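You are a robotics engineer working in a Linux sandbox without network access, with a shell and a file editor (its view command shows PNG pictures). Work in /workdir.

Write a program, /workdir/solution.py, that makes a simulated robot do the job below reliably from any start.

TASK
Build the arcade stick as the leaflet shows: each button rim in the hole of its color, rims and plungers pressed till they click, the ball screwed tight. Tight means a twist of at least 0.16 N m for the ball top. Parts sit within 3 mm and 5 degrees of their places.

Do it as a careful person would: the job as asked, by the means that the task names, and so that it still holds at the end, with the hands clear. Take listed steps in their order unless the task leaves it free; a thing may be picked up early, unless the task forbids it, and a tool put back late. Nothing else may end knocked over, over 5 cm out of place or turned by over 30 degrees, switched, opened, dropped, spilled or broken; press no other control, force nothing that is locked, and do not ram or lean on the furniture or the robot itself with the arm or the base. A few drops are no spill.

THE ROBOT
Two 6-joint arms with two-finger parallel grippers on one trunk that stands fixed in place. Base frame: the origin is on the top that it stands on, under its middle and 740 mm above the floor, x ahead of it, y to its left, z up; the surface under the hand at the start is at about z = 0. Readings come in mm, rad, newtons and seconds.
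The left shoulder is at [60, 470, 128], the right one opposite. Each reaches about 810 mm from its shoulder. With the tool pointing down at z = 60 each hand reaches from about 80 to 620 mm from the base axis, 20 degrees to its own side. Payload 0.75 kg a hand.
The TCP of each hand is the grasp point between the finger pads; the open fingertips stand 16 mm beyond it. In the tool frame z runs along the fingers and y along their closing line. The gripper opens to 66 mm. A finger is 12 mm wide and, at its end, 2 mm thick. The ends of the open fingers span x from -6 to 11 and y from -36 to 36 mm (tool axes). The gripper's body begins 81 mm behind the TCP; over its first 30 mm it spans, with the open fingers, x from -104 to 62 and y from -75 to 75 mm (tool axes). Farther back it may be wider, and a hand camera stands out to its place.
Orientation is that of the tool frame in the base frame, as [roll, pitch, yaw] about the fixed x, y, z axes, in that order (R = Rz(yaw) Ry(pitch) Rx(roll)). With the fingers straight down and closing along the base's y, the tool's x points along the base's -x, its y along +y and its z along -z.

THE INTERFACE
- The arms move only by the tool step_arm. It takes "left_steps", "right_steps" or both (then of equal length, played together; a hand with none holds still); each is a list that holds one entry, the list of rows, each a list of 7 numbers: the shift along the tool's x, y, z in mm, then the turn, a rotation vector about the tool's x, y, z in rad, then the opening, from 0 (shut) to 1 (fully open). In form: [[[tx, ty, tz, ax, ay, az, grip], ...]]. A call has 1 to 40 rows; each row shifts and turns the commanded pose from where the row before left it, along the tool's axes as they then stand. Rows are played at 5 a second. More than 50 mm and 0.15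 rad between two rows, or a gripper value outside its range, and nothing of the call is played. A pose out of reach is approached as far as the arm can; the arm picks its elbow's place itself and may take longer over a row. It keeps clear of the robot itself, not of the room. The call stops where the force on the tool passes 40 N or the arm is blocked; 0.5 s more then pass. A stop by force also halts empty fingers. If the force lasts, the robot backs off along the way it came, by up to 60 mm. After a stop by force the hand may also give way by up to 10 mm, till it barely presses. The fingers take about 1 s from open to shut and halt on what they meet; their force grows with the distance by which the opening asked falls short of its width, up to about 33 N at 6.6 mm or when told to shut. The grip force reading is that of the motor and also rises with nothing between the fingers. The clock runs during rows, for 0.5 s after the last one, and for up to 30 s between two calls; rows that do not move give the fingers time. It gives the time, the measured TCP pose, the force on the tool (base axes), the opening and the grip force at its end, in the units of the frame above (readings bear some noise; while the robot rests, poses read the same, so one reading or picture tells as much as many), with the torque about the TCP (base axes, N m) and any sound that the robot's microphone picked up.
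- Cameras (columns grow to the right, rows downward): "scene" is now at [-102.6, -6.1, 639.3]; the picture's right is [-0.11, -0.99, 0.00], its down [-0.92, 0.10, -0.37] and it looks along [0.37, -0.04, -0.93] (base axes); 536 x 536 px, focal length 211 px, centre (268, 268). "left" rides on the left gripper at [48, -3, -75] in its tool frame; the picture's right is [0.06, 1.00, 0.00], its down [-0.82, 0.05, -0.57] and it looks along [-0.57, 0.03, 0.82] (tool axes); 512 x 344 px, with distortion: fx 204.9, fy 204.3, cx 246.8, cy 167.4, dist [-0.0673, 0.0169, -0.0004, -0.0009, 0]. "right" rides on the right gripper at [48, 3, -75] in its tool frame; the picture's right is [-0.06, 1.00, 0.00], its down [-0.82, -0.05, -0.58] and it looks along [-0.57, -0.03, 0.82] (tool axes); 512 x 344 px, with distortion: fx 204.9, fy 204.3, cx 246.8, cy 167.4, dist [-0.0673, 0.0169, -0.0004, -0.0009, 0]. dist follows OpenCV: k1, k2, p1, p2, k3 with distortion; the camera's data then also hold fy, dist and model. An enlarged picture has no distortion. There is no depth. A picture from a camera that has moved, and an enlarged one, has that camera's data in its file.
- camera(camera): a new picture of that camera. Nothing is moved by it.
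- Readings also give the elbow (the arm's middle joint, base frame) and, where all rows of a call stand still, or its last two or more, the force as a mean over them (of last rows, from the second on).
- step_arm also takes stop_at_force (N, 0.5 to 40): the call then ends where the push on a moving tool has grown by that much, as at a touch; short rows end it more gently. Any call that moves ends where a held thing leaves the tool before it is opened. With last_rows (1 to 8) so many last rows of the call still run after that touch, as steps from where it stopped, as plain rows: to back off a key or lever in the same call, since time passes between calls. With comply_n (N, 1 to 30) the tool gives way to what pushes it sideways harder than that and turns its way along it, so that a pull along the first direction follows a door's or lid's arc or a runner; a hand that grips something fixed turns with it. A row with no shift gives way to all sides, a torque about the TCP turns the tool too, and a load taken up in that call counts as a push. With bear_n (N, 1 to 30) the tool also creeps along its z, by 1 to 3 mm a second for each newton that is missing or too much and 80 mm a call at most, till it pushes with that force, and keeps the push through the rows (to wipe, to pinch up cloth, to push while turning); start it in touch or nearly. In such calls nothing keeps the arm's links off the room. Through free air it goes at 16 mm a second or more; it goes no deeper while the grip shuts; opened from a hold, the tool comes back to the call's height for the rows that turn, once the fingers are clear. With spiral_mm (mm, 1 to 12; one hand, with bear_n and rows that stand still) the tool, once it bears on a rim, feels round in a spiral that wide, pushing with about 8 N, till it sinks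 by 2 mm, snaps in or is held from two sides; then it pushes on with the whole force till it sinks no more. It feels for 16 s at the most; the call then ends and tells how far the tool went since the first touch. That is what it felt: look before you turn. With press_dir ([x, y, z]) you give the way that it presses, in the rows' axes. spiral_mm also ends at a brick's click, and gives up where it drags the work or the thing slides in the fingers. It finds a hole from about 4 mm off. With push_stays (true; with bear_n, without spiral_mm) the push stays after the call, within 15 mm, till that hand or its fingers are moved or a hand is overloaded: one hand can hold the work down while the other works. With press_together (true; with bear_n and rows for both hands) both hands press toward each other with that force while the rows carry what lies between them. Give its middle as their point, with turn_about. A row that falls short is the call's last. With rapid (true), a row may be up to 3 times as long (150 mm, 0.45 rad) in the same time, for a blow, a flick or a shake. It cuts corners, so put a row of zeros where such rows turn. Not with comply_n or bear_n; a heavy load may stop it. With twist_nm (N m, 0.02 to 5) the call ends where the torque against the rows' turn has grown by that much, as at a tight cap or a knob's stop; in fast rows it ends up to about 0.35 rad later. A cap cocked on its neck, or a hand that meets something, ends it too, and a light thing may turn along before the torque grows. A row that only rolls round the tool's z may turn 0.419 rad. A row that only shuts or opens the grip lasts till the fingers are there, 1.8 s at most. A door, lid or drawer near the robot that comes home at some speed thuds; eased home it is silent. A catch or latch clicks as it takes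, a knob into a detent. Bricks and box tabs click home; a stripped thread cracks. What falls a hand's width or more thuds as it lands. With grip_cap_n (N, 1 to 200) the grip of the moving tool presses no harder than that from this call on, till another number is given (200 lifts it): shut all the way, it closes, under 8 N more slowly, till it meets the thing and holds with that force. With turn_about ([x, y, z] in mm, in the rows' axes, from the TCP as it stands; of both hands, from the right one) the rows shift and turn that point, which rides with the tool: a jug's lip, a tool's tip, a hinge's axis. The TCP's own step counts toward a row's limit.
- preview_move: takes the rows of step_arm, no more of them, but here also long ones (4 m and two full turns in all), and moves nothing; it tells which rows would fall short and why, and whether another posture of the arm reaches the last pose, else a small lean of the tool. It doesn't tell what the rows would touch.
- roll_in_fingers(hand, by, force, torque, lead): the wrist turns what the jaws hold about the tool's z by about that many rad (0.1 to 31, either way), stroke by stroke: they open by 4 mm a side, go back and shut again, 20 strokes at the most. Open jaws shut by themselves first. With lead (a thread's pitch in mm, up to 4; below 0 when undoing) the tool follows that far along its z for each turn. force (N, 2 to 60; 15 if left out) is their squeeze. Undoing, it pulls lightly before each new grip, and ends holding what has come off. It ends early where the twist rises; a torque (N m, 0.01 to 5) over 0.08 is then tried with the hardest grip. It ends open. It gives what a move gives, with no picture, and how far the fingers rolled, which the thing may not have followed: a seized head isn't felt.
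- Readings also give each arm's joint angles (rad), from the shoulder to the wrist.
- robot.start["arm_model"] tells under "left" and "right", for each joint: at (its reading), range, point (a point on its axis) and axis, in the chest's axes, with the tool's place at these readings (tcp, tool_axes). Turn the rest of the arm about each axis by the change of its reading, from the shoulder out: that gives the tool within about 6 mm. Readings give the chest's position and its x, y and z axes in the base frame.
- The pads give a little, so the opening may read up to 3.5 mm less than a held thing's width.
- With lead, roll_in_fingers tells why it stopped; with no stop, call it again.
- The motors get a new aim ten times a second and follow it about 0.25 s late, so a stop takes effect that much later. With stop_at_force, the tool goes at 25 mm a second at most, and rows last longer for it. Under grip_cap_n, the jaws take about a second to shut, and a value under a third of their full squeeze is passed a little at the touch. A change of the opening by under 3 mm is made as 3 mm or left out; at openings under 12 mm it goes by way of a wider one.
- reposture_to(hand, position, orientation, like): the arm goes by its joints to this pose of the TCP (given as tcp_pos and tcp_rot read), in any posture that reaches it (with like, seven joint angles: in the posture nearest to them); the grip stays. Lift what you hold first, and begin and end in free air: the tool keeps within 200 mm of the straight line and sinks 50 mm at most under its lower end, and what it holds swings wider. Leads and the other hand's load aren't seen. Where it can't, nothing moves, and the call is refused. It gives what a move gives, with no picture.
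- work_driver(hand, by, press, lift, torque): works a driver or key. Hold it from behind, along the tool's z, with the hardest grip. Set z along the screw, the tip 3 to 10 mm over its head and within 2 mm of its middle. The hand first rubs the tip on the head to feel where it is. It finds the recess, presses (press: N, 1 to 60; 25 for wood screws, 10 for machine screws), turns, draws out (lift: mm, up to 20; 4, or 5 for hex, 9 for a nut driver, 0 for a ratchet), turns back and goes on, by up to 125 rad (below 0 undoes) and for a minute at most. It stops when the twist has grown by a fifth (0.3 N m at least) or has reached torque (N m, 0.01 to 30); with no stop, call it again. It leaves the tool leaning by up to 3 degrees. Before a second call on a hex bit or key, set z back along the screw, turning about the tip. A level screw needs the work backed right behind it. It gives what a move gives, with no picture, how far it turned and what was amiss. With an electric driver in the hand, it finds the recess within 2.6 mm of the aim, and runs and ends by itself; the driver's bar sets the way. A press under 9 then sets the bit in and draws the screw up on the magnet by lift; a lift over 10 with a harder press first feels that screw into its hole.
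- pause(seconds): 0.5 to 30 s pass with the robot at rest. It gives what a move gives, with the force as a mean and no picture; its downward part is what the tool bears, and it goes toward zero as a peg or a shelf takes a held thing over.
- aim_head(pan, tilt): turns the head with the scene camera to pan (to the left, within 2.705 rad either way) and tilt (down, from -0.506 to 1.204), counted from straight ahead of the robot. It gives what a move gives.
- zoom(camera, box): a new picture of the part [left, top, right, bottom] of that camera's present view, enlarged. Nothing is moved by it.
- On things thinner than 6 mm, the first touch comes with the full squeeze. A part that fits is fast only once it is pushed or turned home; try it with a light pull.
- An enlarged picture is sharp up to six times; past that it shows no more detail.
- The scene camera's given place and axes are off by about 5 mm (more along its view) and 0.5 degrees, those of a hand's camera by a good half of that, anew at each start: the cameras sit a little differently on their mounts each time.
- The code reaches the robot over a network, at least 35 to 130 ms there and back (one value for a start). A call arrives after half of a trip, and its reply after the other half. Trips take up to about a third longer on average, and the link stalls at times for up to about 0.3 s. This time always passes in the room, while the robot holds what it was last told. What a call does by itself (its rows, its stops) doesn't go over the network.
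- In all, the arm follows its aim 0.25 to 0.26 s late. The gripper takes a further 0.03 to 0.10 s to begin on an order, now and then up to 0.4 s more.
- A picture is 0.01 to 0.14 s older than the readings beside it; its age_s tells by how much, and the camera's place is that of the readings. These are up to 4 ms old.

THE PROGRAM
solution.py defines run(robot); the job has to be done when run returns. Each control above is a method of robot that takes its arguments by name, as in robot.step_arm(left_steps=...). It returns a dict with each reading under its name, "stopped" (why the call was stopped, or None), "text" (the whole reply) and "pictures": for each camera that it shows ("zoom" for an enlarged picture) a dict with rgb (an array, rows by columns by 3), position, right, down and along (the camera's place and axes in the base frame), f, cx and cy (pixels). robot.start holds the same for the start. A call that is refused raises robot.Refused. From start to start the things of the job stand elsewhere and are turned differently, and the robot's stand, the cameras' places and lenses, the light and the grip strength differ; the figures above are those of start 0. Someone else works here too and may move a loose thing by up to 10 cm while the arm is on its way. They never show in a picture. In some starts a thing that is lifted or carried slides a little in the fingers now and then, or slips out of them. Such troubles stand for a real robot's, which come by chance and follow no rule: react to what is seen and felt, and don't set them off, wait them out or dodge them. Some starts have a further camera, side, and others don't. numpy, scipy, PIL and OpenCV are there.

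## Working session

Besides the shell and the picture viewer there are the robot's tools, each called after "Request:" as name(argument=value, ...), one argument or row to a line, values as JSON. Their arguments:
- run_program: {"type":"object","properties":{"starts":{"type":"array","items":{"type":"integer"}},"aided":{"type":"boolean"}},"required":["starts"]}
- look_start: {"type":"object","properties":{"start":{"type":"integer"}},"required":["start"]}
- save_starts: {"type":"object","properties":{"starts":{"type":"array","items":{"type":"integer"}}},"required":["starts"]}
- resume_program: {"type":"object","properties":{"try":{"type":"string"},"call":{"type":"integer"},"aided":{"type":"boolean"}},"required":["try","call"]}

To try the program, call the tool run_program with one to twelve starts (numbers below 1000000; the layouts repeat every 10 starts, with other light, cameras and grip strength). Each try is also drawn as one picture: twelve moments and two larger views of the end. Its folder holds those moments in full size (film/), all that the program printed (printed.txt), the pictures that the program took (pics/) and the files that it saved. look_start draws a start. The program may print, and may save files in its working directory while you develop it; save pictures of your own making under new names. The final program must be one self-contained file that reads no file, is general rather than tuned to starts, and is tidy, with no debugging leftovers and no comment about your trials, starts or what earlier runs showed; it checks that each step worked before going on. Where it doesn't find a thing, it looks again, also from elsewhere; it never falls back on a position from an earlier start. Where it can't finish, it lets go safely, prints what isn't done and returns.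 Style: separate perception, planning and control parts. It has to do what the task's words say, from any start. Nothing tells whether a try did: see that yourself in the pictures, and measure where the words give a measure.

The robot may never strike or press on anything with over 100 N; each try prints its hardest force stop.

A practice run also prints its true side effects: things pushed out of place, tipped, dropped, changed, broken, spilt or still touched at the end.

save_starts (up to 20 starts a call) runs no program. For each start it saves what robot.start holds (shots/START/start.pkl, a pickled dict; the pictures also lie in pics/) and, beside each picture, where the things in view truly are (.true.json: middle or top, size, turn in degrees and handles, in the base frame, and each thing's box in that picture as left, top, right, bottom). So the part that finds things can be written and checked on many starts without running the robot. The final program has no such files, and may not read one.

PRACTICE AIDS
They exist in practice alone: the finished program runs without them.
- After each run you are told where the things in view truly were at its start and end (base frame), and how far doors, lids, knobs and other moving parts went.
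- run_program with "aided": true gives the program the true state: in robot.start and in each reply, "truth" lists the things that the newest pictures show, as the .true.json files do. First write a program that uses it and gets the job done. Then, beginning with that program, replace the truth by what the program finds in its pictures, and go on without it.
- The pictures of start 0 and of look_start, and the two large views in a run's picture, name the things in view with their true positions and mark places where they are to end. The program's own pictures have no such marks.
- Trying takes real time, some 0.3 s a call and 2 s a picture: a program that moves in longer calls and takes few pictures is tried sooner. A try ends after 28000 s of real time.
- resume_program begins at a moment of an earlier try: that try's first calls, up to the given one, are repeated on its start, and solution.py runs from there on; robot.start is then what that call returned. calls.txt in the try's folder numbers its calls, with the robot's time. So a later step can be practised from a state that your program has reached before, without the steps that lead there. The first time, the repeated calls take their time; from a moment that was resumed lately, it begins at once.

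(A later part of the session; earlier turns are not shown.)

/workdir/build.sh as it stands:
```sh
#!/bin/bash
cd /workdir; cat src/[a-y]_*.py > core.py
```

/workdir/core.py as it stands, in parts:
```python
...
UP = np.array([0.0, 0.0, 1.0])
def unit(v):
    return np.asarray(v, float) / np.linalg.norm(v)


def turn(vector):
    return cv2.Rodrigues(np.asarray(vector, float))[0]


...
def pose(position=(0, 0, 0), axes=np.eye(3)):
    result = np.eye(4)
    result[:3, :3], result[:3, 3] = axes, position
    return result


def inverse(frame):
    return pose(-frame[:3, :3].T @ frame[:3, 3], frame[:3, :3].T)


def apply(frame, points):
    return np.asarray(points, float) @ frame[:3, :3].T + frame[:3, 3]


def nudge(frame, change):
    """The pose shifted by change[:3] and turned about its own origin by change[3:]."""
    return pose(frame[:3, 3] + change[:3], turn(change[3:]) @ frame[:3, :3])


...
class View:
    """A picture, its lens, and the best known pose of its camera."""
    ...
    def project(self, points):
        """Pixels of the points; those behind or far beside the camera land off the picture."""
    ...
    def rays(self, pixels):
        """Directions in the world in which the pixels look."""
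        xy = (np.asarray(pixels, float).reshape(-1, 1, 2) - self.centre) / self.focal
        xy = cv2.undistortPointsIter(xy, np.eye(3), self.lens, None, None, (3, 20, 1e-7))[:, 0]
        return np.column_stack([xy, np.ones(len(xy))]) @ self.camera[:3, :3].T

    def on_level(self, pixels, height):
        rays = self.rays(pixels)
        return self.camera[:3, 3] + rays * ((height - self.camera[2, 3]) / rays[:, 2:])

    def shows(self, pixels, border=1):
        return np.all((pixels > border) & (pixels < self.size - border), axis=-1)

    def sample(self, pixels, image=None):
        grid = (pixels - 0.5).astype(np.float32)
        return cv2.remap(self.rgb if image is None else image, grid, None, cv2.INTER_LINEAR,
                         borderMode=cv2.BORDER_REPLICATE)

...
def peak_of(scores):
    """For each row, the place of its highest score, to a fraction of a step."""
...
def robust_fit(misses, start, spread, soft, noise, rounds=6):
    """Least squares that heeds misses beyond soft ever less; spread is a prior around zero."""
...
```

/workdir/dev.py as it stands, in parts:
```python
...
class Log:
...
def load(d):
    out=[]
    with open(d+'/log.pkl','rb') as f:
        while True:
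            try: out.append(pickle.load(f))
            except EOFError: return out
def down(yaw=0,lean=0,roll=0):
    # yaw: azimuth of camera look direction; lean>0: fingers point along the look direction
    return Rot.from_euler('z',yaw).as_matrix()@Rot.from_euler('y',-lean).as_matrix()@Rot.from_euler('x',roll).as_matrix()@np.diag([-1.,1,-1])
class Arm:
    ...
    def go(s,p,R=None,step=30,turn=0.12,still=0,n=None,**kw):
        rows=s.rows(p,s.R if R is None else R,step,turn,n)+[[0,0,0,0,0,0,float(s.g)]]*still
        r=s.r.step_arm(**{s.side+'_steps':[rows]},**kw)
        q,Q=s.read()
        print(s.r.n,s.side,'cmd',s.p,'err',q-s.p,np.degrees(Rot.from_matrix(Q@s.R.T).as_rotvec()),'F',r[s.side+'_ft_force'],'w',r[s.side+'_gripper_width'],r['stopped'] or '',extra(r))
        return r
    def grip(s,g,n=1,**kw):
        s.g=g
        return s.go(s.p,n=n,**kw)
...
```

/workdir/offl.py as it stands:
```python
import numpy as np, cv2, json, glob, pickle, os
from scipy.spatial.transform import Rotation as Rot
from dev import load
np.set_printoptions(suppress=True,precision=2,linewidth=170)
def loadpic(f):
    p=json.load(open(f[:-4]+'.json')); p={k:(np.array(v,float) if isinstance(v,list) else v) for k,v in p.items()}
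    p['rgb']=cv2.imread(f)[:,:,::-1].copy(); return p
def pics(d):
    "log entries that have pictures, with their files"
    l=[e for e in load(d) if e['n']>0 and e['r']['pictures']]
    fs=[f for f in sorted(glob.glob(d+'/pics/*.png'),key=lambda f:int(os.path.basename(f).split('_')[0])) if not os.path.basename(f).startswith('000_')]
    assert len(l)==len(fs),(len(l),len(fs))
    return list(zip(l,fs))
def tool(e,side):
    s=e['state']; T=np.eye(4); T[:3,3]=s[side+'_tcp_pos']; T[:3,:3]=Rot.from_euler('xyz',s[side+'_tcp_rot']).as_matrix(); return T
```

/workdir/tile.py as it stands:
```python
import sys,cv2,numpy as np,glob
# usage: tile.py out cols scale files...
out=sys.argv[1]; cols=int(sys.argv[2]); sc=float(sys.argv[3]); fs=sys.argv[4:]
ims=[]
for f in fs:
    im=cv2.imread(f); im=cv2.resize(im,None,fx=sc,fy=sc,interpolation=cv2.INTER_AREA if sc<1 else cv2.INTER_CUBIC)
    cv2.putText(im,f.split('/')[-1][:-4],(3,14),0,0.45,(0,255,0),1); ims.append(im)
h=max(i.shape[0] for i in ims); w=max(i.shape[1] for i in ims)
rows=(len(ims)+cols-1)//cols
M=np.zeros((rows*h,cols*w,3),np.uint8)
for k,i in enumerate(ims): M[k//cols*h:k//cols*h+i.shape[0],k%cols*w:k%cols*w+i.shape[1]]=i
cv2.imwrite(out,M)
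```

```bash
cd /workdir; cat > solution.py <<'E'
import sys; sys.path.insert(0,'/workdir')
from dev import *
def run(robot):
    sys.stdout=open('out.txt','w')
    r=Log(robot); L=Arm(r,'left'); R=Arm(r,'right')
    L.go([380,380,150],down(-0.3))
    for g in (1,0.5,0.25,0):
        L.grip(g); r.zoom(camera='left',box=[150,60,350,194])
    L.grip(1);r.zoom(camera='left',box=[130,95,216,153]); r.zoom(camera='left',box=[280,95,366,153])
    L.grip(0)
    L.go([380,380,45],still=1)
    L.go([380,380,5],step=5,stop_at_force=6)
    print(r.last['text'])
    L.go(L.p); L.go(L.p+[0,0,30]); L.go(L.p+[0,0,-15]); 
    L.go(L.p,n=10,bear_n=10); L.go(L.p); 
    L.go(L.p,n=10,bear_n=30); r.zoom(camera='left',box=[150,60,350,194]); L.go(L.p);  L.go(L.p+[0,0,30]); L.go(L.p+[0,0,-15])
    x=r.reposture_to(hand='left',position=[380,380,60],orientation=list(Rot.from_matrix(down(-0.3)).as_euler('xyz'))); print(x['text'])
    L.p=np.array([380,380,60.]); L.go(L.p); L.go([380,380,30],still=1)
    for z in (20,15,10,5,0,-5,-10,-15,-20,-30,-40):
        L.go([380,380,z],n=2,still=1)
        if z in(5,-15): r.zoom(camera='left',box=[150,60,350,194])
    L.go([380,380,100],still=1)
    L.go([380,380,60],still=1)
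    sys.stdout.flush()
E
```

```text
(no output)
```

Request:
run_program(
  starts=[4],
)

```text
start 4: the program ran to its end; ended at 42 s after 43 calls; force stops 4, the hardest at 59 N; side effects: none; picture: runs/008_start4/film.png
truly, at the start (base frame, mm): arcade stick case middle [255.0, -50.0, 47.0], turned -90.0 degrees; dust cover middle [367.0, -284.0, 15.0], turned -87.0 degrees; shaft sleeve middle [424.0, -156.0, 14.0], turned -61.0 degrees; red button rim middle [64.0, 322.0, 12.0], turned 175.0 degrees; yellow button rim middle [219.0, 239.0, 12.0], turned -109.0 degrees; green button rim middle [258.0, 164.0, 12.0], turned -162.0 degrees; blue button rim middle [217.0, 316.0, 12.0], turned -125.0 degrees; orange button rim middle [328.0, 249.0, 12.0], turned 76.0 degrees; purple button rim middle [129.0, 316.0, 12.0], turned 69.0 degrees; pink button rim middle [26.0, 220.0, 12.0], turned -73.0 degrees; teal button rim middle [137.0, 249.0, 12.0], turned -86.0 degrees; white plunger middle [36.0, -164.0, 11.0], turned 46.0 degrees; white plunger middle [300.0, -264.0, 11.0], turned -1.0 degrees; white plunger middle [265.0, -329.0, 11.0], turned -63.0 degrees; white plunger middle [102.0, -237.0, 11.0], turned 28.0 degrees; white plunger middle [377.0, -208.0, 11.0], turned 122.0 degrees
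truly, at the end (base frame, mm): arcade stick case middle [255.0, -50.0, 47.0], turned -90.0 degrees; dust cover middle [367.0, -284.0, 15.0], turned -87.0 degrees; shaft sleeve middle [424.0, -156.0, 14.0], turned -61.0 degrees; red button rim middle [64.0, 322.0, 12.0], turned 175.0 degrees; yellow button rim middle [219.0, 239.0, 12.0], turned -109.0 degrees; green button rim middle [258.0, 164.0, 12.0], turned -162.0 degrees; blue button rim middle [217.0, 316.0, 12.0], turned -125.0 degrees; orange button rim middle [328.0, 249.0, 12.0], turned 76.0 degrees; purple button rim middle [129.0, 316.0, 12.0], turned 69.0 degrees; pink button rim middle [26.0, 220.0, 12.0], turned -73.0 degrees; teal button rim middle [137.0, 249.0, 12.0], turned -86.0 degrees; white plunger middle [36.0, -164.0, 11.0], turned 46.0 degrees; white plunger middle [300.0, -264.0, 11.0], turned -1.0 degrees; white plunger middle [265.0, -329.0, 11.0], turned -63.0 degrees; white plunger middle [102.0, -237.0, 11.0], turned 28.0 degrees; white plunger middle [377.0, -208.0, 11.0], turned 122.0 degrees
```

```bash
cd /workdir; d=$(ls -d runs/* | tail -1); echo $d; grep -v '^right\|^chest\|^head\|^left_\|^left joints' $d/out.txt; python3 tile.py a.png 3 1 $(ls $d/pics/*zoom.png | head -9)
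```

```text
runs/008_start4
1 left cmd [380. 380. 150.] err [ 0.2 -2.8 -3.1] [-0.38  0.84  0.2 ] F [13.2, -4.1, 2.6] w 66.1  
2 left cmd [380. 380. 150.] err [ 0.5 -1.3 -3.2] [-0.54  0.7   0.2 ] F [11.6, -4.3, 2.3] w 66.1  
4 left cmd [380. 380. 150.] err [ 0.1 -1.3 -3.4] [-0.52  0.76  0.2 ] F [8.8, -2.3, -0.4] w 33.0  
6 left cmd [380. 380. 150.] err [ 0.  -1.4 -3.5] [-0.56  0.83  0.26] F [8.8, -3.2, 0.1] w 17.1  
8 left cmd [380. 380. 150.] err [ 0.  -1.5 -3.5] [-0.57  0.78 -0.2 ] F [3.3, -1.7, -3.8] w 0.0  
10 left cmd [380. 380. 150.] err [ 0.1 -0.7 -3.3] [-0.53  0.71 -0.32] F [5.0, -1.3, -1.1] w 66.1  
13 left cmd [380. 380. 150.] err [-0.1 -0.9 -3.2] [-0.61  0.67 -0.09] F [5.4, -2.8, -1.1] w 0.0  
14 left cmd [380. 380.  45.] err [ 1.5 -1.5  7.1] [-0.98 -0.54  0.08] F [1.9, -0.2, 5.8] w 0.0  
15 left cmd [380. 380.   5.] err [ 2.1 -1.9 11.2] [-0.98 -0.54  0.19] F [-2.1, 0.7, -1.4] w 0.0 stopped in row 8 (left hand): the force on the tool changed by as much as was asked; the commanded pose now lies on the row's line, as far along as the tool got stopped in row 8 (left hand): the force on the tool changed by as much as was asked; the commanded pose now lies on the row's line, as far along as the tool got
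time: 14.0
stopped in row 8 (left hand): the force on the tool changed by as much as was asked; the commanded pose now lies on the row's line, as far along as the tool got
16 left cmd [380. 380.   5.] err [ 1.4 -2.  11.3] [-0.8  -0.35  0.19] F [4.8, -0.1, -0.2] w 0.0  
17 left cmd [380. 380.  35.] err [-4.6 -0.1  1.2] [-0.53  1.12  0.2 ] F [-1.1, 2.2, -8.9] w 0.0  
18 left cmd [380. 380.  20.] err [ 1.8 -2.  16.5] [-1.01 -0.83  0.19] F [3.1, 0.4, 5.7] w 0.0  
19 left cmd [380. 380.  20.] err [ 2.  -2.3 -4. ] [-0.99 -0.77  0.07] F [-0.7, 0.9, 7.4] w 0.0  
20 left cmd [380. 380.  20.] err [ 2.  -2.3 -4. ] [-0.99 -0.77  0.07] F [-0.3, 1.5, 7.5] w 0.0  
21 left cmd [380. 380.  20.] err [ 1.8 -3.5 -3.5] [-0.88 -1.17  0.07] F [-0.1, -0.8, 2.0] w 0.0 stopped in row 4 (left hand): the force on the tool passed its limit at 53 N (the readings are from after the stop); the commanded pose is now the measured one stops so far: 1, the hardest at 53 N | stopped in row 4 (left hand): the force on the tool passed its limit at 53 N (the readings are from after the stop); the commanded pose is now the measured one
23 left cmd [380. 380.  20.] err [ 1.8 -3.4 -3.4] [-0.88 -1.17  0.07] F [-0.2, 0.4, 2.0] w 0.0  stops so far: 1, the hardest at 53 N
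24 left cmd [380. 380.  50.] err [ -2.4  -0.9 -13.7] [-0.58  0.18  0.2 ] F [-1.7, -0.8, -8.8] w 0.0  stops so far: 1, the hardest at 53 N
25 left cmd [380. 380.  35.] err [ 3.9 -2.6  1.7] [-1.09 -1.88  0.19] F [1.1, -1.1, 5.9] w 0.0  stops so far: 1, the hardest at 53 N
time: 24.3
stops so far: 1, the hardest at 53 N
27 left cmd [380. 380.  60.] err [ -5.8   2.2 -13.4] [0.64 2.2  0.2 ] F [0.0, 0.7, -9.9] w 0.0  stops so far: 1, the hardest at 53 N
28 left cmd [380. 380.  30.] err [-0.2  0.4  0.1] [0.02 0.17 0.31] F [2.4, -0.4, 5.9] w 0.0  stops so far: 1, the hardest at 53 N
29 left cmd [380. 380.  20.] err [-0.4  0.6  0.3] [0.02 0.17 0.31] F [2.7, -1.0, 6.4] w 0.0  stops so far: 1, the hardest at 53 N
30 left cmd [380. 380.  15.] err [-0.2  0.1  1.1] [0.   0.12 0.31] F [3.5, -0.5, 12.4] w 0.0  stops so far: 1, the hardest at 53 N
31 left cmd [380. 380.  10.] err [-0.2  0.1  5.9] [ 0.02 -0.01  0.31] F [-1.4, -0.4, 26.5] w 0.0  stops so far: 1, the hardest at 53 N
32 left cmd [380. 380.   5.] err [-0.3  0.1 11.1] [ 0.15 -0.22  0.31] F [1.5, 0.0, 4.8] w 0.0 stopped in row 3 (left hand): the force on the tool passed its limit at 45 N (the readings are from after the stop); the commanded pose is now the measured one stops so far: 2, the hardest at 53 N | stopped in row 3 (left hand): the force on the tool passed its limit at 45 N (the readings are from after the stop); the commanded pose is now the measured one
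34 left cmd [380. 380.   0.] err [-0.3  0.1 16.1] [ 0.11 -0.33  0.31] F [0.1, 0.9, 15.5] w 0.0  stops so far: 2, the hardest at 53 N
35 left cmd [380. 380.  -5.] err [-0.3  0.1 21. ] [ 0.08 -0.44  0.31] F [-7.5, 1.6, 28.7] w 0.0  stops so far: 2, the hardest at 53 N
36 left cmd [380. 380. -10.] err [-0.3  0.1 26.2] [ 0.05 -0.55  0.31] F [-3.2, 1.0, 0.2] w 0.0 stopped in row 3 (left hand): the force on the tool passed its limit at 50 N (the readings are from after the stop); the commanded pose is now the measured one stops so far: 3, the hardest at 53 N | stopped in row 3 (left hand): the force on the tool passed its limit at 50 N (the readings are from after the stop); the commanded pose is now the measured one
37 left cmd [380. 380. -15.] err [-0.4  0.1 31.2] [ 0.05 -0.55  0.31] F [-4.2, 1.1, 10.3] w 0.0  stops so far: 3, the hardest at 53 N
39 left cmd [380. 380. -20.] err [-0.4  0.1 36. ] [ 0.05 -0.55  0.31] F [-9.9, 2.9, 26.4] w 0.0  stops so far: 3, the hardest at 53 N
40 left cmd [380. 380. -30.] err [-0.4  0.1 46.2] [ 0.1  -0.75  0.31] F [0.4, 0.1, 2.4] w 0.0 stopped in row 3 (left hand): the force on the tool passed its limit at 59 N (the readings are from after the stop); the commanded pose is now the measured one stops so far: 4, the hardest at 59 N | stopped in row 3 (left hand): the force on the tool passed its limit at 59 N (the readings are from after the stop); the commanded pose is now the measured one
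41 left cmd [380. 380. -40.] err [-0.5  0.1 56. ] [ 0.09 -0.99  0.31] F [-5.0, 1.9, 28.0] w 0.0  stops so far: 4, the hardest at 59 N
42 left cmd [380. 380. 100.] err [-3.2  1.5 36.7] [0.56 0.55 0.48] F [-0.3, 0.1, -8.7] w 0.0  stops so far: 4, the hardest at 59 N
43 left cmd [380. 380.  60.] err [ 0.   0.6 50.9] [ 0.09 -1.4   0.37] F [2.1, -0.6, 6.8] w 0.0  stops so far: 4, the hardest at 59 N
```

View /workdir/a.png

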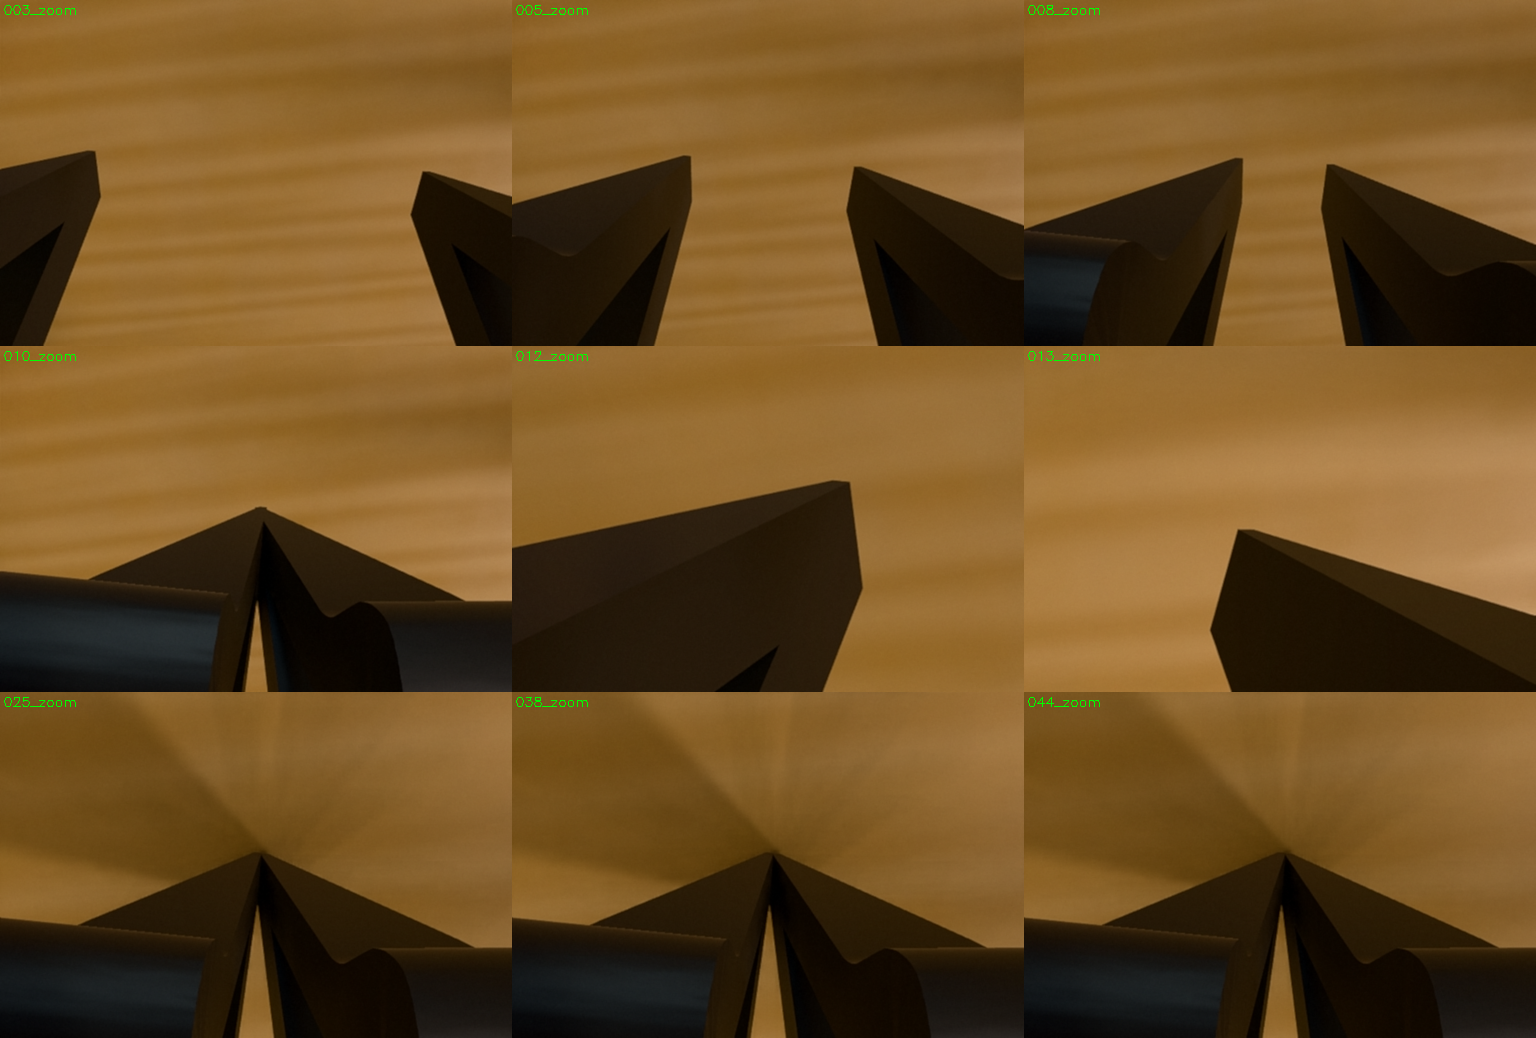

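```bash
cd /workdir; cat > src/d_outline.py <<'E'


def across(axis):
    """Two unit vectors at right angles to the axis and to each other."""
    first = unit(np.cross(axis, np.eye(3)[np.argmin(np.abs(axis))]))
    return first, np.cross(axis, first)


def upright(foot, axis=UP):
    """The pose of a round part from the middle of its foot and its axis."""
    axis = unit(axis)
    return pose(foot, np.column_stack([*across(axis), axis]))


def circle(radius, height, count=48):
    angles = np.linspace(0, 2 * np.pi, count, endpoint=False)
    return np.stack([radius * np.cos(angles), radius * np.sin(angles), 0 * angles + height], -1)


def hull_of(view, frame, piece):
    """Corners of a convex piece's silhouette: in the part's frame, and in pixels."""
    points = np.concatenate([circle(r, h) for r, h in piece])
    pixels = view.project(apply(frame, points))
    order = cv2.convexHull(pixels.astype(np.float32), returnPoints=False)[:, 0]
    return points[order], pixels[order]


def within(hull, pixels, margin=0.0):
    contour = hull.astype(np.float32)
    return np.array([cv2.pointPolygonTest(contour, (float(u), float(v)), True) > margin
                     for u, v in pixels], bool)


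def along_loop(points, pixels, count):
    """Evenly spaced points on a closed line, with the line's normals in the picture."""
    points, pixels = np.vstack([points, points[:1]]), np.vstack([pixels, pixels[:1]])
    sides = np.diff(pixels, axis=0)
    lengths = np.maximum(np.linalg.norm(sides, axis=1), 1e-9)
    run = np.r_[0, np.cumsum(lengths)]
    stations = (np.arange(count) + 0.5) * run[-1] / count
    side = np.searchsorted(run, stations) - 1
    share = ((stations - run[side]) / lengths[side])[:, None]
    return (points[side] * (1 - share) + points[side + 1] * share,
            sides[side][:, ::-1] * [1, -1] / lengths[side, None])


def outline(view, shape, frame):
    """Points of the part (in its own frame) on the edges that the view should show; normals."""
    hulls = [hull_of(view, frame, piece) for piece in shape.pieces]
    points, normals = [], []
    for k, (corners, pixels) in enumerate(hulls):
        spots, sides = along_loop(corners, pixels, 72)
        keep = np.ones(len(spots), bool)
        for _, other in hulls[:k] + hulls[k + 1:]:
            keep &= ~within(other, view.project(apply(frame, spots)))
        points.append(spots[keep])
        normals.append(sides[keep])
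    eye = apply(inverse(frame), view.camera[:3, 3])
    for radius, height, face in shape.creases:
        ring = circle(radius, height)
        spots, sides = along_loop(ring, view.project(apply(frame, ring)), 36)
        facing = np.column_stack([face[0] * spots[:, :2] / radius, np.full(len(spots), face[1])])
        sight = eye - spots
        keep = np.sum(facing * sight, axis=1) > 0.2 * np.linalg.norm(sight, axis=1)
        points.append(spots[keep])
        normals.append(sides[keep])
    return np.concatenate(points), np.concatenate(normals)


class Edges:
    """The color steps in a view."""

    def __init__(self, view, blur=1.0):
        self.view = view
        smooth = cv2.GaussianBlur(16 * np.sqrt(view.rgb + 8), (0, 0), blur)
        self.du = cv2.Sobel(smooth, cv2.CV_32F, 1, 0) * (blur / 8)
        self.dv = cv2.Sobel(smooth, cv2.CV_32F, 0, 1) * (blur / 8)

    def strength(self, pixels, normals):
        """How strongly the color steps across, and not along, a line with these normals."""
        du, dv = self.view.sample(pixels, self.du), self.view.sample(pixels, self.dv)
        nu, nv = normals[:, 0, None, None], normals[:, 1, None, None]
        step = np.linalg.norm(du * nu + dv * nv, axis=-1)
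        step -= np.linalg.norm(du * nv - dv * nu, axis=-1)
        return np.maximum(step, 0) * self.view.shows(pixels)

    def best_shift(self, pixels, normals, reach):
        """The shift in the picture that lays most of these edge points on edges."""
        span = np.linspace(-reach, reach, 2 * int(min(reach, 22)) + 1)
        shifts = np.stack(np.meshgrid(span, span), -1).reshape(-1, 2)
        steps = self.strength(pixels[:, None] + shifts, normals)
        score = np.mean(steps / (steps + 4), axis=0)
        score *= 1 - 0.1 * np.sum(shifts ** 2, axis=1) / reach ** 2
        return shifts[np.argmax(score)]

    def nearest(self, pixels, normals, reach):
        """For each point, the pixel of the best edge along its normal, and if there is one."""
        offsets = np.linspace(-reach, reach, 4 * int(reach + 1) + 1)
        steps = self.strength(pixels[:, None] + normals[:, None] * offsets[:, None], normals)
        at, top = peak_of(steps * (1 - 0.5 * (offsets / reach) ** 2))
        offset = np.interp(at, np.arange(len(offsets)), offsets)
        return pixels + normals * offset[:, None], top > 1.2


def fit_edges(view, trace, guess, freedom, reach):
    """Moves a pose till the edges of a thing lie on those in the view.

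    trace(pose) gives the thing's edge points in its own frame and their normals in the picture.
    Each row of freedom is a likely change of the pose; reach is how far off it may be, in mm.
    Gives the pose and the share of the edge points that found their edge."""
    scale = view.scale(guess[:3, 3])
    freedom = np.array(freedom, float)
    x = np.zeros(len(freedom))
    points, normals = trace(guess)
    pixels = view.project(apply(guess, points))
    rough = Edges(view, max(1.0, reach * scale / 22))
    aims = pixels + rough.best_shift(pixels, normals, reach * scale)
    edges, found = Edges(view), np.ones(len(points), bool)

    def misses(x):
        now = view.project(apply(nudge(guess, x @ freedom), points[found]))
        return np.sum((now - aims[found]) * normals[found], axis=1)

    noise = max(0.25 * scale, 0.6)
    x = robust_fit(misses, x, np.ones(len(x)), reach * scale, noise)
    for slack in (1.8, 1.2, 0.8, 0.6):
        frame = nudge(guess, x @ freedom)
        points, normals = trace(frame)
        search = max(slack * scale, 2.0)
        aims, found = edges.nearest(view.project(apply(frame, points)), normals, search)
        if found.sum() < 10:
            return guess, 0.0
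        x = robust_fit(misses, x, np.ones(len(x)), search / 4, noise, rounds=4)
    return nudge(guess, x @ freedom), float(np.sum(np.abs(misses(x)) < 1.2 * noise) / len(points))
E
./build.sh
cat > t_shape.py <<'E'
from core import *
from offl import *
from types import SimpleNamespace as S
T=(0,1)
def rim(R,r,b): return S(pieces=[[(R,16),(R,22.8),(R-1.2,24)],[(r-2.5,0),(r,3),(r,16)]],creases=[(b,24,T)])
SH=dict(big=rim(16.5,14.3,13),small=rim(14,11.3,10.5),
 white=S(pieces=[[(9.5,0),(11.5,2),(11.5,21),(10,23)]],creases=[(11.5,2.5,(1,0)),(11.5,5.5,(1,0))]),
 black=S(pieces=[[(7,0),(9,2),(9,21),(7.5,23)]],creases=[(9,2.5,(1,0)),(9,5.5,(1,0))]),
 sleeve=S(pieces=[[(6.5,0),(6.5,28)]],creases=[(5,28,T)]),
 cover=S(pieces=[[(18,0),(18,3)]],creases=[]),
 ball=S(pieces=[[(17.5*np.sin(a),14.5-17.5*np.cos(a)) for a in np.linspace(0.6,np.pi,20)]],creases=[]))
d='runs/006_start0/pics/'
items=[('003','big',(327,137,0),UP,(130,130)),('008','big',(327,137,0),UP,(279,158)),('013','small',(401,266,0),UP,(122,140)),('034','white',(402,-175,0),UP,(178,150)),('043','cover',(370,-267,13),UP,(177,150)),('063','sleeve',(303,-456,0),UP,(263,145)),('053','ball',(375,-475,0),UP,(150,125)),('077','black',(480,-420,9),None,(343,135)),('082','black',(168,-342,9),None,(290,140))]
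def draw(v,sh,F,sc=2):
    im=cv2.resize(v.rgb.astype(np.uint8)[:,:,::-1],None,fx=sc,fy=sc,interpolation=cv2.INTER_CUBIC)
    p,n=outline(v,sh,F); px=v.project(apply(F,p))*sc
    for u in px: cv2.circle(im,(int(u[0]*4-2),int(u[1]*4-2)),4,(0,255,0),-1,cv2.LINE_AA,2)
    c=px.mean(0).astype(int); im=cv2.copyMakeBorder(im,260,260,260,260,0)
    return im[c[1]+10:c[1]+510,c[0]+10:c[0]+510]
if __name__=='__main__':
  ims=[]
  for n,k,P,ax,px in items:
    v=View(loadpic(d+n+'_zoom.png')); sh=SH[k]; H=max(h for p in sh.pieces for r,h in p)
    if ax is None:
        mid=v.on_level([px],9)[0]; ft=v.on_level([{'077':(390,117),'082':(275,205)}[n]],9)[0]; ax=unit(mid-ft); F=upright(mid-ax*H/2,ax)
    else: F=upright(v.on_level([px],P[2]+H/2)[0]-UP*H/2)
    fr=np.diag([8,8,8,.06,.06,.06])
    for i in range(3): F,q=fit_edges(v,lambda f:outline(v,sh,f),F,fr,3)
    print(n,k,F[:3,3],F[:3,2],round(q,2)); ims.append(draw(v,sh,F))
  cv2.imwrite('a.png',np.vstack([np.hstack(ims[i:i+3]) for i in (0,3,6)]))
E
python3 t_shape.py
```

```text
003 big [302.64 129.67  -0.98] [-0.01  0.02  1.  ] 0.7
008 big [326.7  144.71   8.32] [-0.04 -0.05  1.  ] 0.93
013 small [378.87 249.94  -0.2 ] [-0.    0.01  1.  ] 0.98
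034 white [ 403.72 -191.99    1.71] [ 0.02 -0.03  1.  ] 0.77
043 cover [ 369.97 -283.85   13.04] [ 0.03 -0.02  1.  ] 0.99
063 sleeve [ 291.55 -454.55    1.05] [-0.06 -0.05  1.  ] 0.71
053 ball [ 348.13 -488.57    3.72] [-0.03 -0.    1.  ] 0.46
077 black [ 466.72 -391.57    5.43] [ 0.44 -0.9  -0.08] 0.71
082 black [ 171.13 -335.82    7.45] [-0.9  -0.44 -0.07] 0.88
```

View /workdir/a.png

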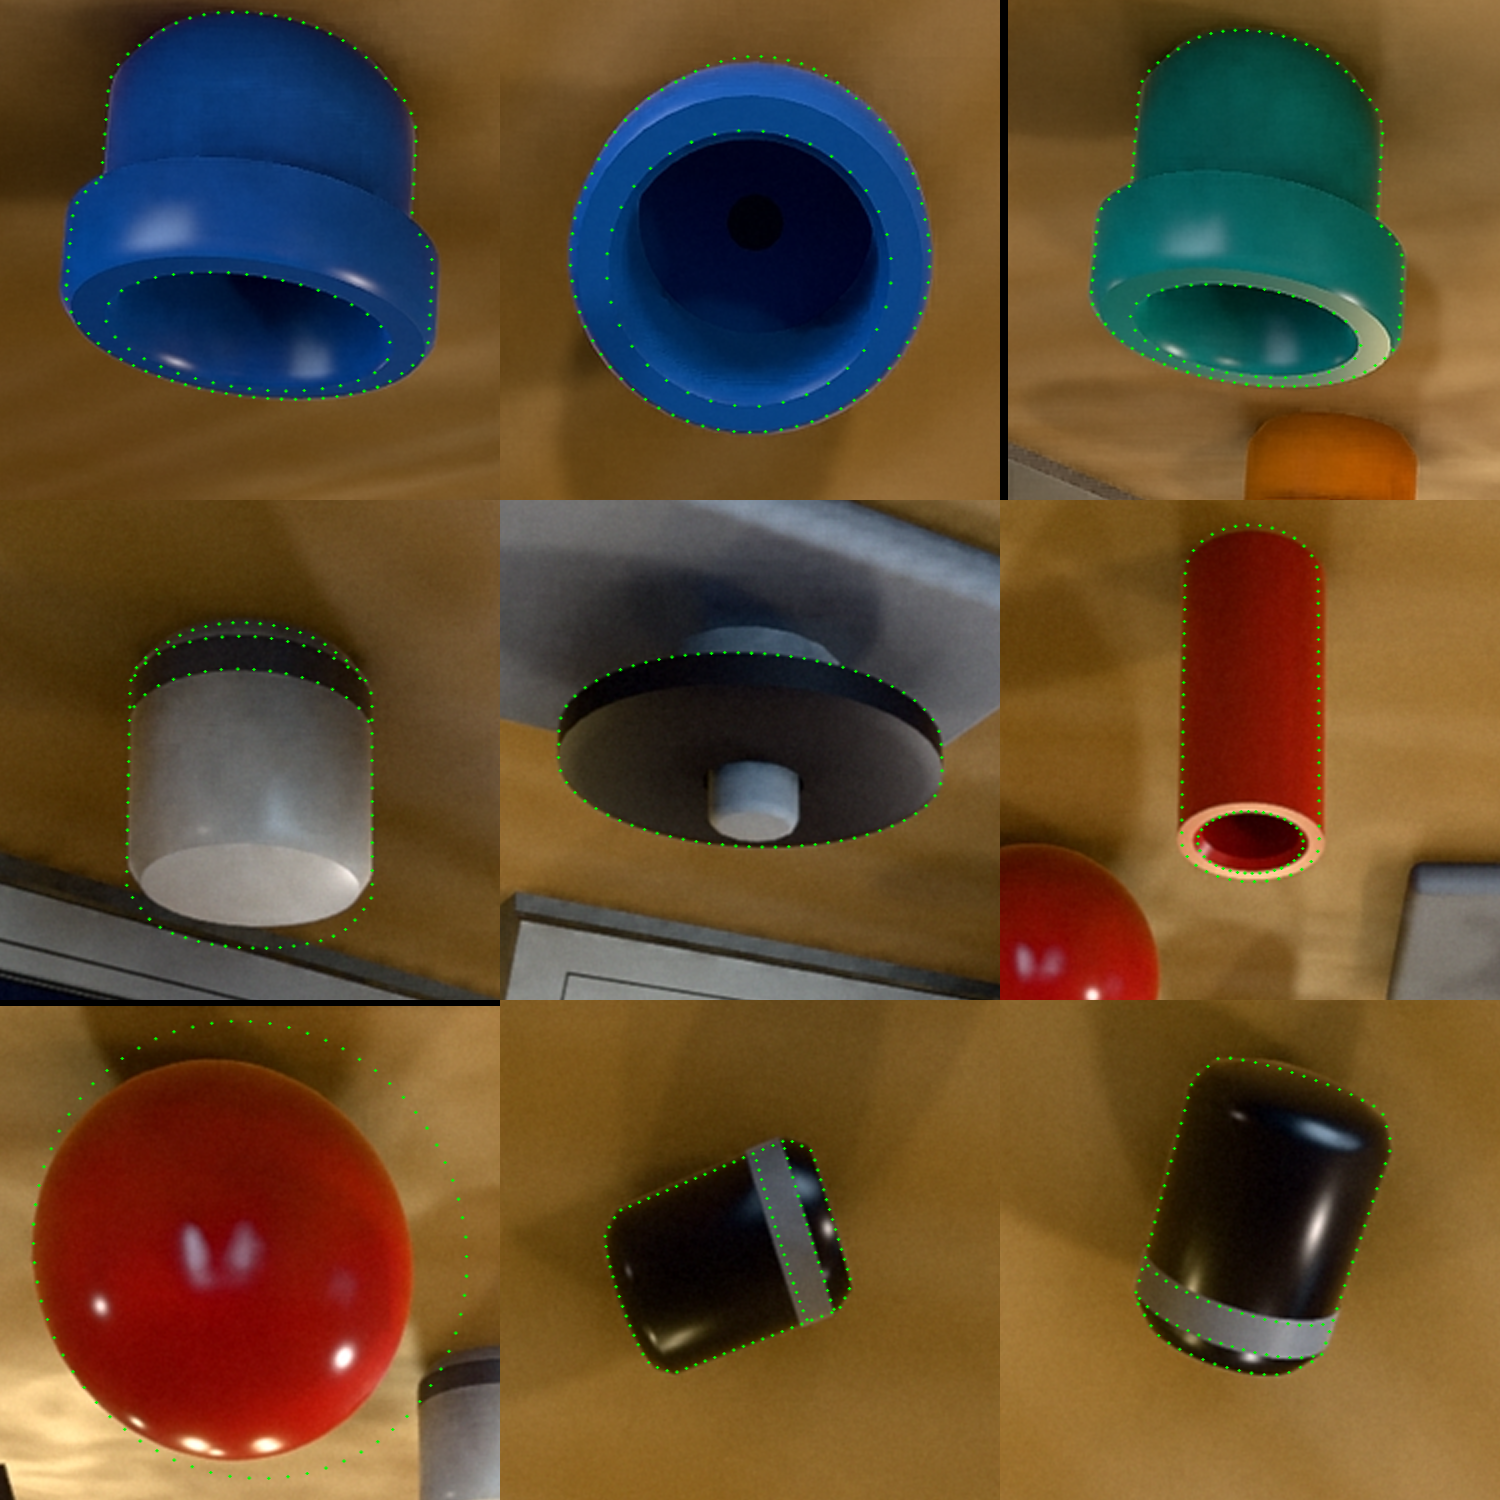

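```bash
cd /workdir; cat > t_fing.py <<'E'
from core import *
from offl import *
d='runs/008_start4'
P=pics(d)
def corners(v):
    g=v.rgb.max(2); m=(cv2.GaussianBlur(g,(0,0),.7)<85).astype(np.uint8)
    cs=[c for c in cv2.findContours(m,cv2.RETR_EXTERNAL,cv2.CHAIN_APPROX_NONE)[0] if len(c)>200]
    return [cv2.approxPolyDP(c,1.3,True)[:,0]+.5 for c in sorted(cs,key=lambda c:c[:,0,0].mean())]
for e,f in P[:3]+P[4:6]:
    v=View(loadpic(f)); v.camera=inverse(tool(e,'left'))@v.camera; w=e['state']['left_gripper_width']
    print(w,v.camera[:3,3],v.camera[:3,:3].T.round(4).tolist())
    v.camera[:3,3]+=[-.3,-2.7,-2.6]; v.camera[:3,:3]=turn(np.radians([-.2,.1,0]))@v.camera[:3,:3]
    for c in corners(v):
        c=c[c[:,1]<344]; r=v.rays(c); s=np.sign(r[np.argmin(c[:,1]),1]+v.camera[1,3]/100)
        Q=v.camera[:3,3]+r*((16-v.camera[2,3])/r[:,2:]); Q2=v.camera[:3,3]+r*((s*w/2-v.camera[1,3])/r[:,1:2])
        for a,b,b2 in zip(c,Q,Q2): print('   ',a,b,b2)
E
python3 t_fing.py
```

```text
66.1 [ 47.47  -2.8  -74.55] [[0.061, 0.9981, -0.0032], [-0.818, 0.0482, -0.5732], [-0.572, 0.0376, 0.8194]]
    [ 93.5 151.5] [  9.82 -31.85  16.  ] [  8.12 -33.05  20.24]
    [ 85.5 151.5] [  9.73 -33.37  16.  ] [ 10.16 -33.05  14.94]
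    [  0.5 169.5] [  5.11 -50.24  16.  ] [ 21.27 -33.05 -19.79]
    [ 99.5 198.5] [ -0.03 -31.74  16.  ] [ -2.39 -33.05  20.65]
    [ 95.5 155.5] [  9.04 -31.56  16.  ] [  6.86 -33.05  21.34]
    [423.5 172.5] [ 9.27 32.11 16.  ] [ 8.33 33.05 18.33]
    [411.5 216.5] [-0.45 32.15 16.  ] [-1.59 33.05 18.24]
    [511.5 197.5] [ 4.99 51.33 16.  ] [ 18.56  33.05 -13.96]
    [434.5 173.5] [ 9.19 34.32 16.  ] [10.41 33.05 13.02]
33.0 [ 47.45  -2.77 -74.5 ] [[0.0613, 0.9981, -0.0022], [-0.8177, 0.0489, -0.5736], [-0.5724, 0.037, 0.8192]]
    [177.5 156.5] [  9.69 -15.97  16.  ] [  7.79 -16.5   20.73]
    [169.5 156.5] [  9.6  -17.49  16.  ] [ 12.71 -16.5    8.3 ]
    [  0.5 204.5] [ -2.62 -51.91  16.  ] [ 35.33 -16.5  -54.99]
    [178.5 204.5] [ -0.52 -15.94  16.  ] [ -3.09 -16.5   21.02]
    [343.5 167.5] [ 9.35 16.2  16.  ] [ 8.83 16.5  17.28]
    [337.5 194.5] [ 3.58 15.97 16.  ] [ 2.51 16.5  18.29]
    [335.5 214.5] [-0.92 16.3  16.  ] [-1.37 16.5  16.86]
    [511.5 226.5] [-1.58 53.65 16.  ] [ 29.04  16.5  -42.5 ]
    [358.5 170.5] [ 8.91 19.23 16.  ] [13.14 16.5   5.7 ]
17.1 [ 47.63  -2.83 -74.55] [[0.0605, 0.9982, -0.0023], [-0.8172, 0.0482, -0.5743], [-0.5731, 0.0366, 0.8186]]
    [217.5 159.5] [ 9.6  -8.38 16.  ] [ 7.42 -8.55 21.39]
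    [211.5 158.5] [ 9.74 -9.54 16.  ] [19.02 -8.55 -7.  ]
    [  0.5 229.5] [ -8.43 -53.3   16.  ] [ 43.8   -8.55 -71.25]
    [216.5 207.5] [-0.7  -8.31 16.  ] [-4.88 -8.55 24.1 ]
    [303.5 165.5] [ 9.35  8.31 16.  ] [ 8.69  8.55 17.62]
    [297.5 209.5] [-0.21  8.27 16.  ] [-1.19  8.55 17.92]
    [511.5 245.5] [-6.16 55.29 16.  ] [ 34.95   8.55 -55.59]
    [311.5 165.5] [ 9.44  9.86 16.  ] [12.67  8.55  8.06]
66.1 [ 47.65  -3.28 -74.54] [[0.0612, 0.9981, -0.0031], [-0.818, 0.0484, -0.5732], [-0.572, 0.0376, 0.8194]]
    [337.5 137.5] [ 10. -32.  16.] [  8.49 -33.05  19.77]
    [317.5 135.5] [ 10.08 -33.61  16.  ] [ 10.83 -33.05  14.11]
    [  0.5 202.5] [  2.55 -61.07  16.  ] [ 25.34 -33.05 -31.37]
    [349.5 244.5] [  0.32 -32.01  16.  ] [ -1.55 -33.05  19.72]
66.1 [ 47.65  -3.28 -74.54] [[0.0612, 0.9981, -0.0031], [-0.818, 0.0484, -0.5732], [-0.572, 0.0376, 0.8194]]
    [214.5 184.5] [ 9.65 31.4  16.  ] [ 7.98 33.05 20.12]
    [187.5 281.5] [ 0.39 31.37 16.  ] [-1.72 33.05 20.18]
    [187.5 286.5] [-0.11 31.5  16.  ] [-2.07 33.05 19.86]
    [511.5 270.5] [ 3.15 60.01 16.  ] [ 21.2   33.05 -22.05]
    [229.5 184.5] [ 9.73 32.67 16.  ] [ 9.36 33.05 16.91]
```

```bash
cd /workdir; cat > t_fing2.py <<'E'
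from core import *
from offl import *
from t_fing import corners,P
print('----')
L={}
for e,f in P[:3]:
    v=View(loadpic(f)); v.camera=inverse(tool(e,'left'))@v.camera; w=e['state']['left_gripper_width']
    v.camera[:3,:3]=turn(np.radians([-.2,.1,0]))@v.camera[:3,:3]
    g=cv2.GaussianBlur(v.rgb.max(2),(0,0),.7)
    for c,s in zip(corners(v),(-1,1)):
        tip=c[np.argmin(c[:,1]+.3*s*c[:,0])]
        cols=np.arange(15,80)*s+int(tip[0]); top=np.array([[u+.5,np.argmax(g[:,u]<85)] for u in cols])
        rows=np.arange(60,170)+int(tip[1]); 
        far=np.array([[ (256-np.argmax(g[r,255::-1]<85)) if s<0 else 256+np.argmax(g[r,256:]<85),r+.5] for r in rows])
        for k,pts in (('top',top),('far',far)):
            r=v.rays(pts)*[1,s,1]; n=np.linalg.svd(r)[2][-1]; L.setdefault(k,[]).append(n)
for k,n in L.items():
    n=np.array(n); d=np.linalg.svd(n)[2][-1]; print(k,d/-d[2],n@d)
# top-down maps
ims=[]
for s in range(10):
    d=pickle.load(open(f'shots/{s if s!=6 else 16}/start.pkl','rb')); v=View(d['pictures']['scene'])
    ys,xs=np.meshgrid(np.arange(700,-600,-2.5),np.arange(750,-100,-2.5))
    im=v.sample(v.project(np.stack([xs,ys,0*xs],-1))).astype(np.uint8)[:,:,::-1].copy()
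    for x in (0,200,400,500,600): cv2.line(im,(0,int((750-x)/2.5)),(600,int((750-x)/2.5)),(0,255,0),1)
    for y in (-400,-200,0,200,400): cv2.line(im,(int((700-y)/2.5),0),(int((700-y)/2.5),600),(0,255,0),1)
    for y in (470,-470): cv2.circle(im,(int((700-y)/2.5),int(690/2.5)),int(570/2.5),(255,0,255),1)
    ims.append(im)
ims+=[im*0]*2
cv2.imwrite('a.png',np.vstack([np.hstack(ims[i:i+3]) for i in (0,3,6,9)]))
E
python3 t_fing2.py | sed -n '/----/,$p'
```

```text
----
top [ 0.19  0.47 -1.  ] [ 0. -0.  0. -0.  0.  0.]
far [-0.38  0.11 -1.  ] [ 0.  0. -0. -0.  0. -0.]
```

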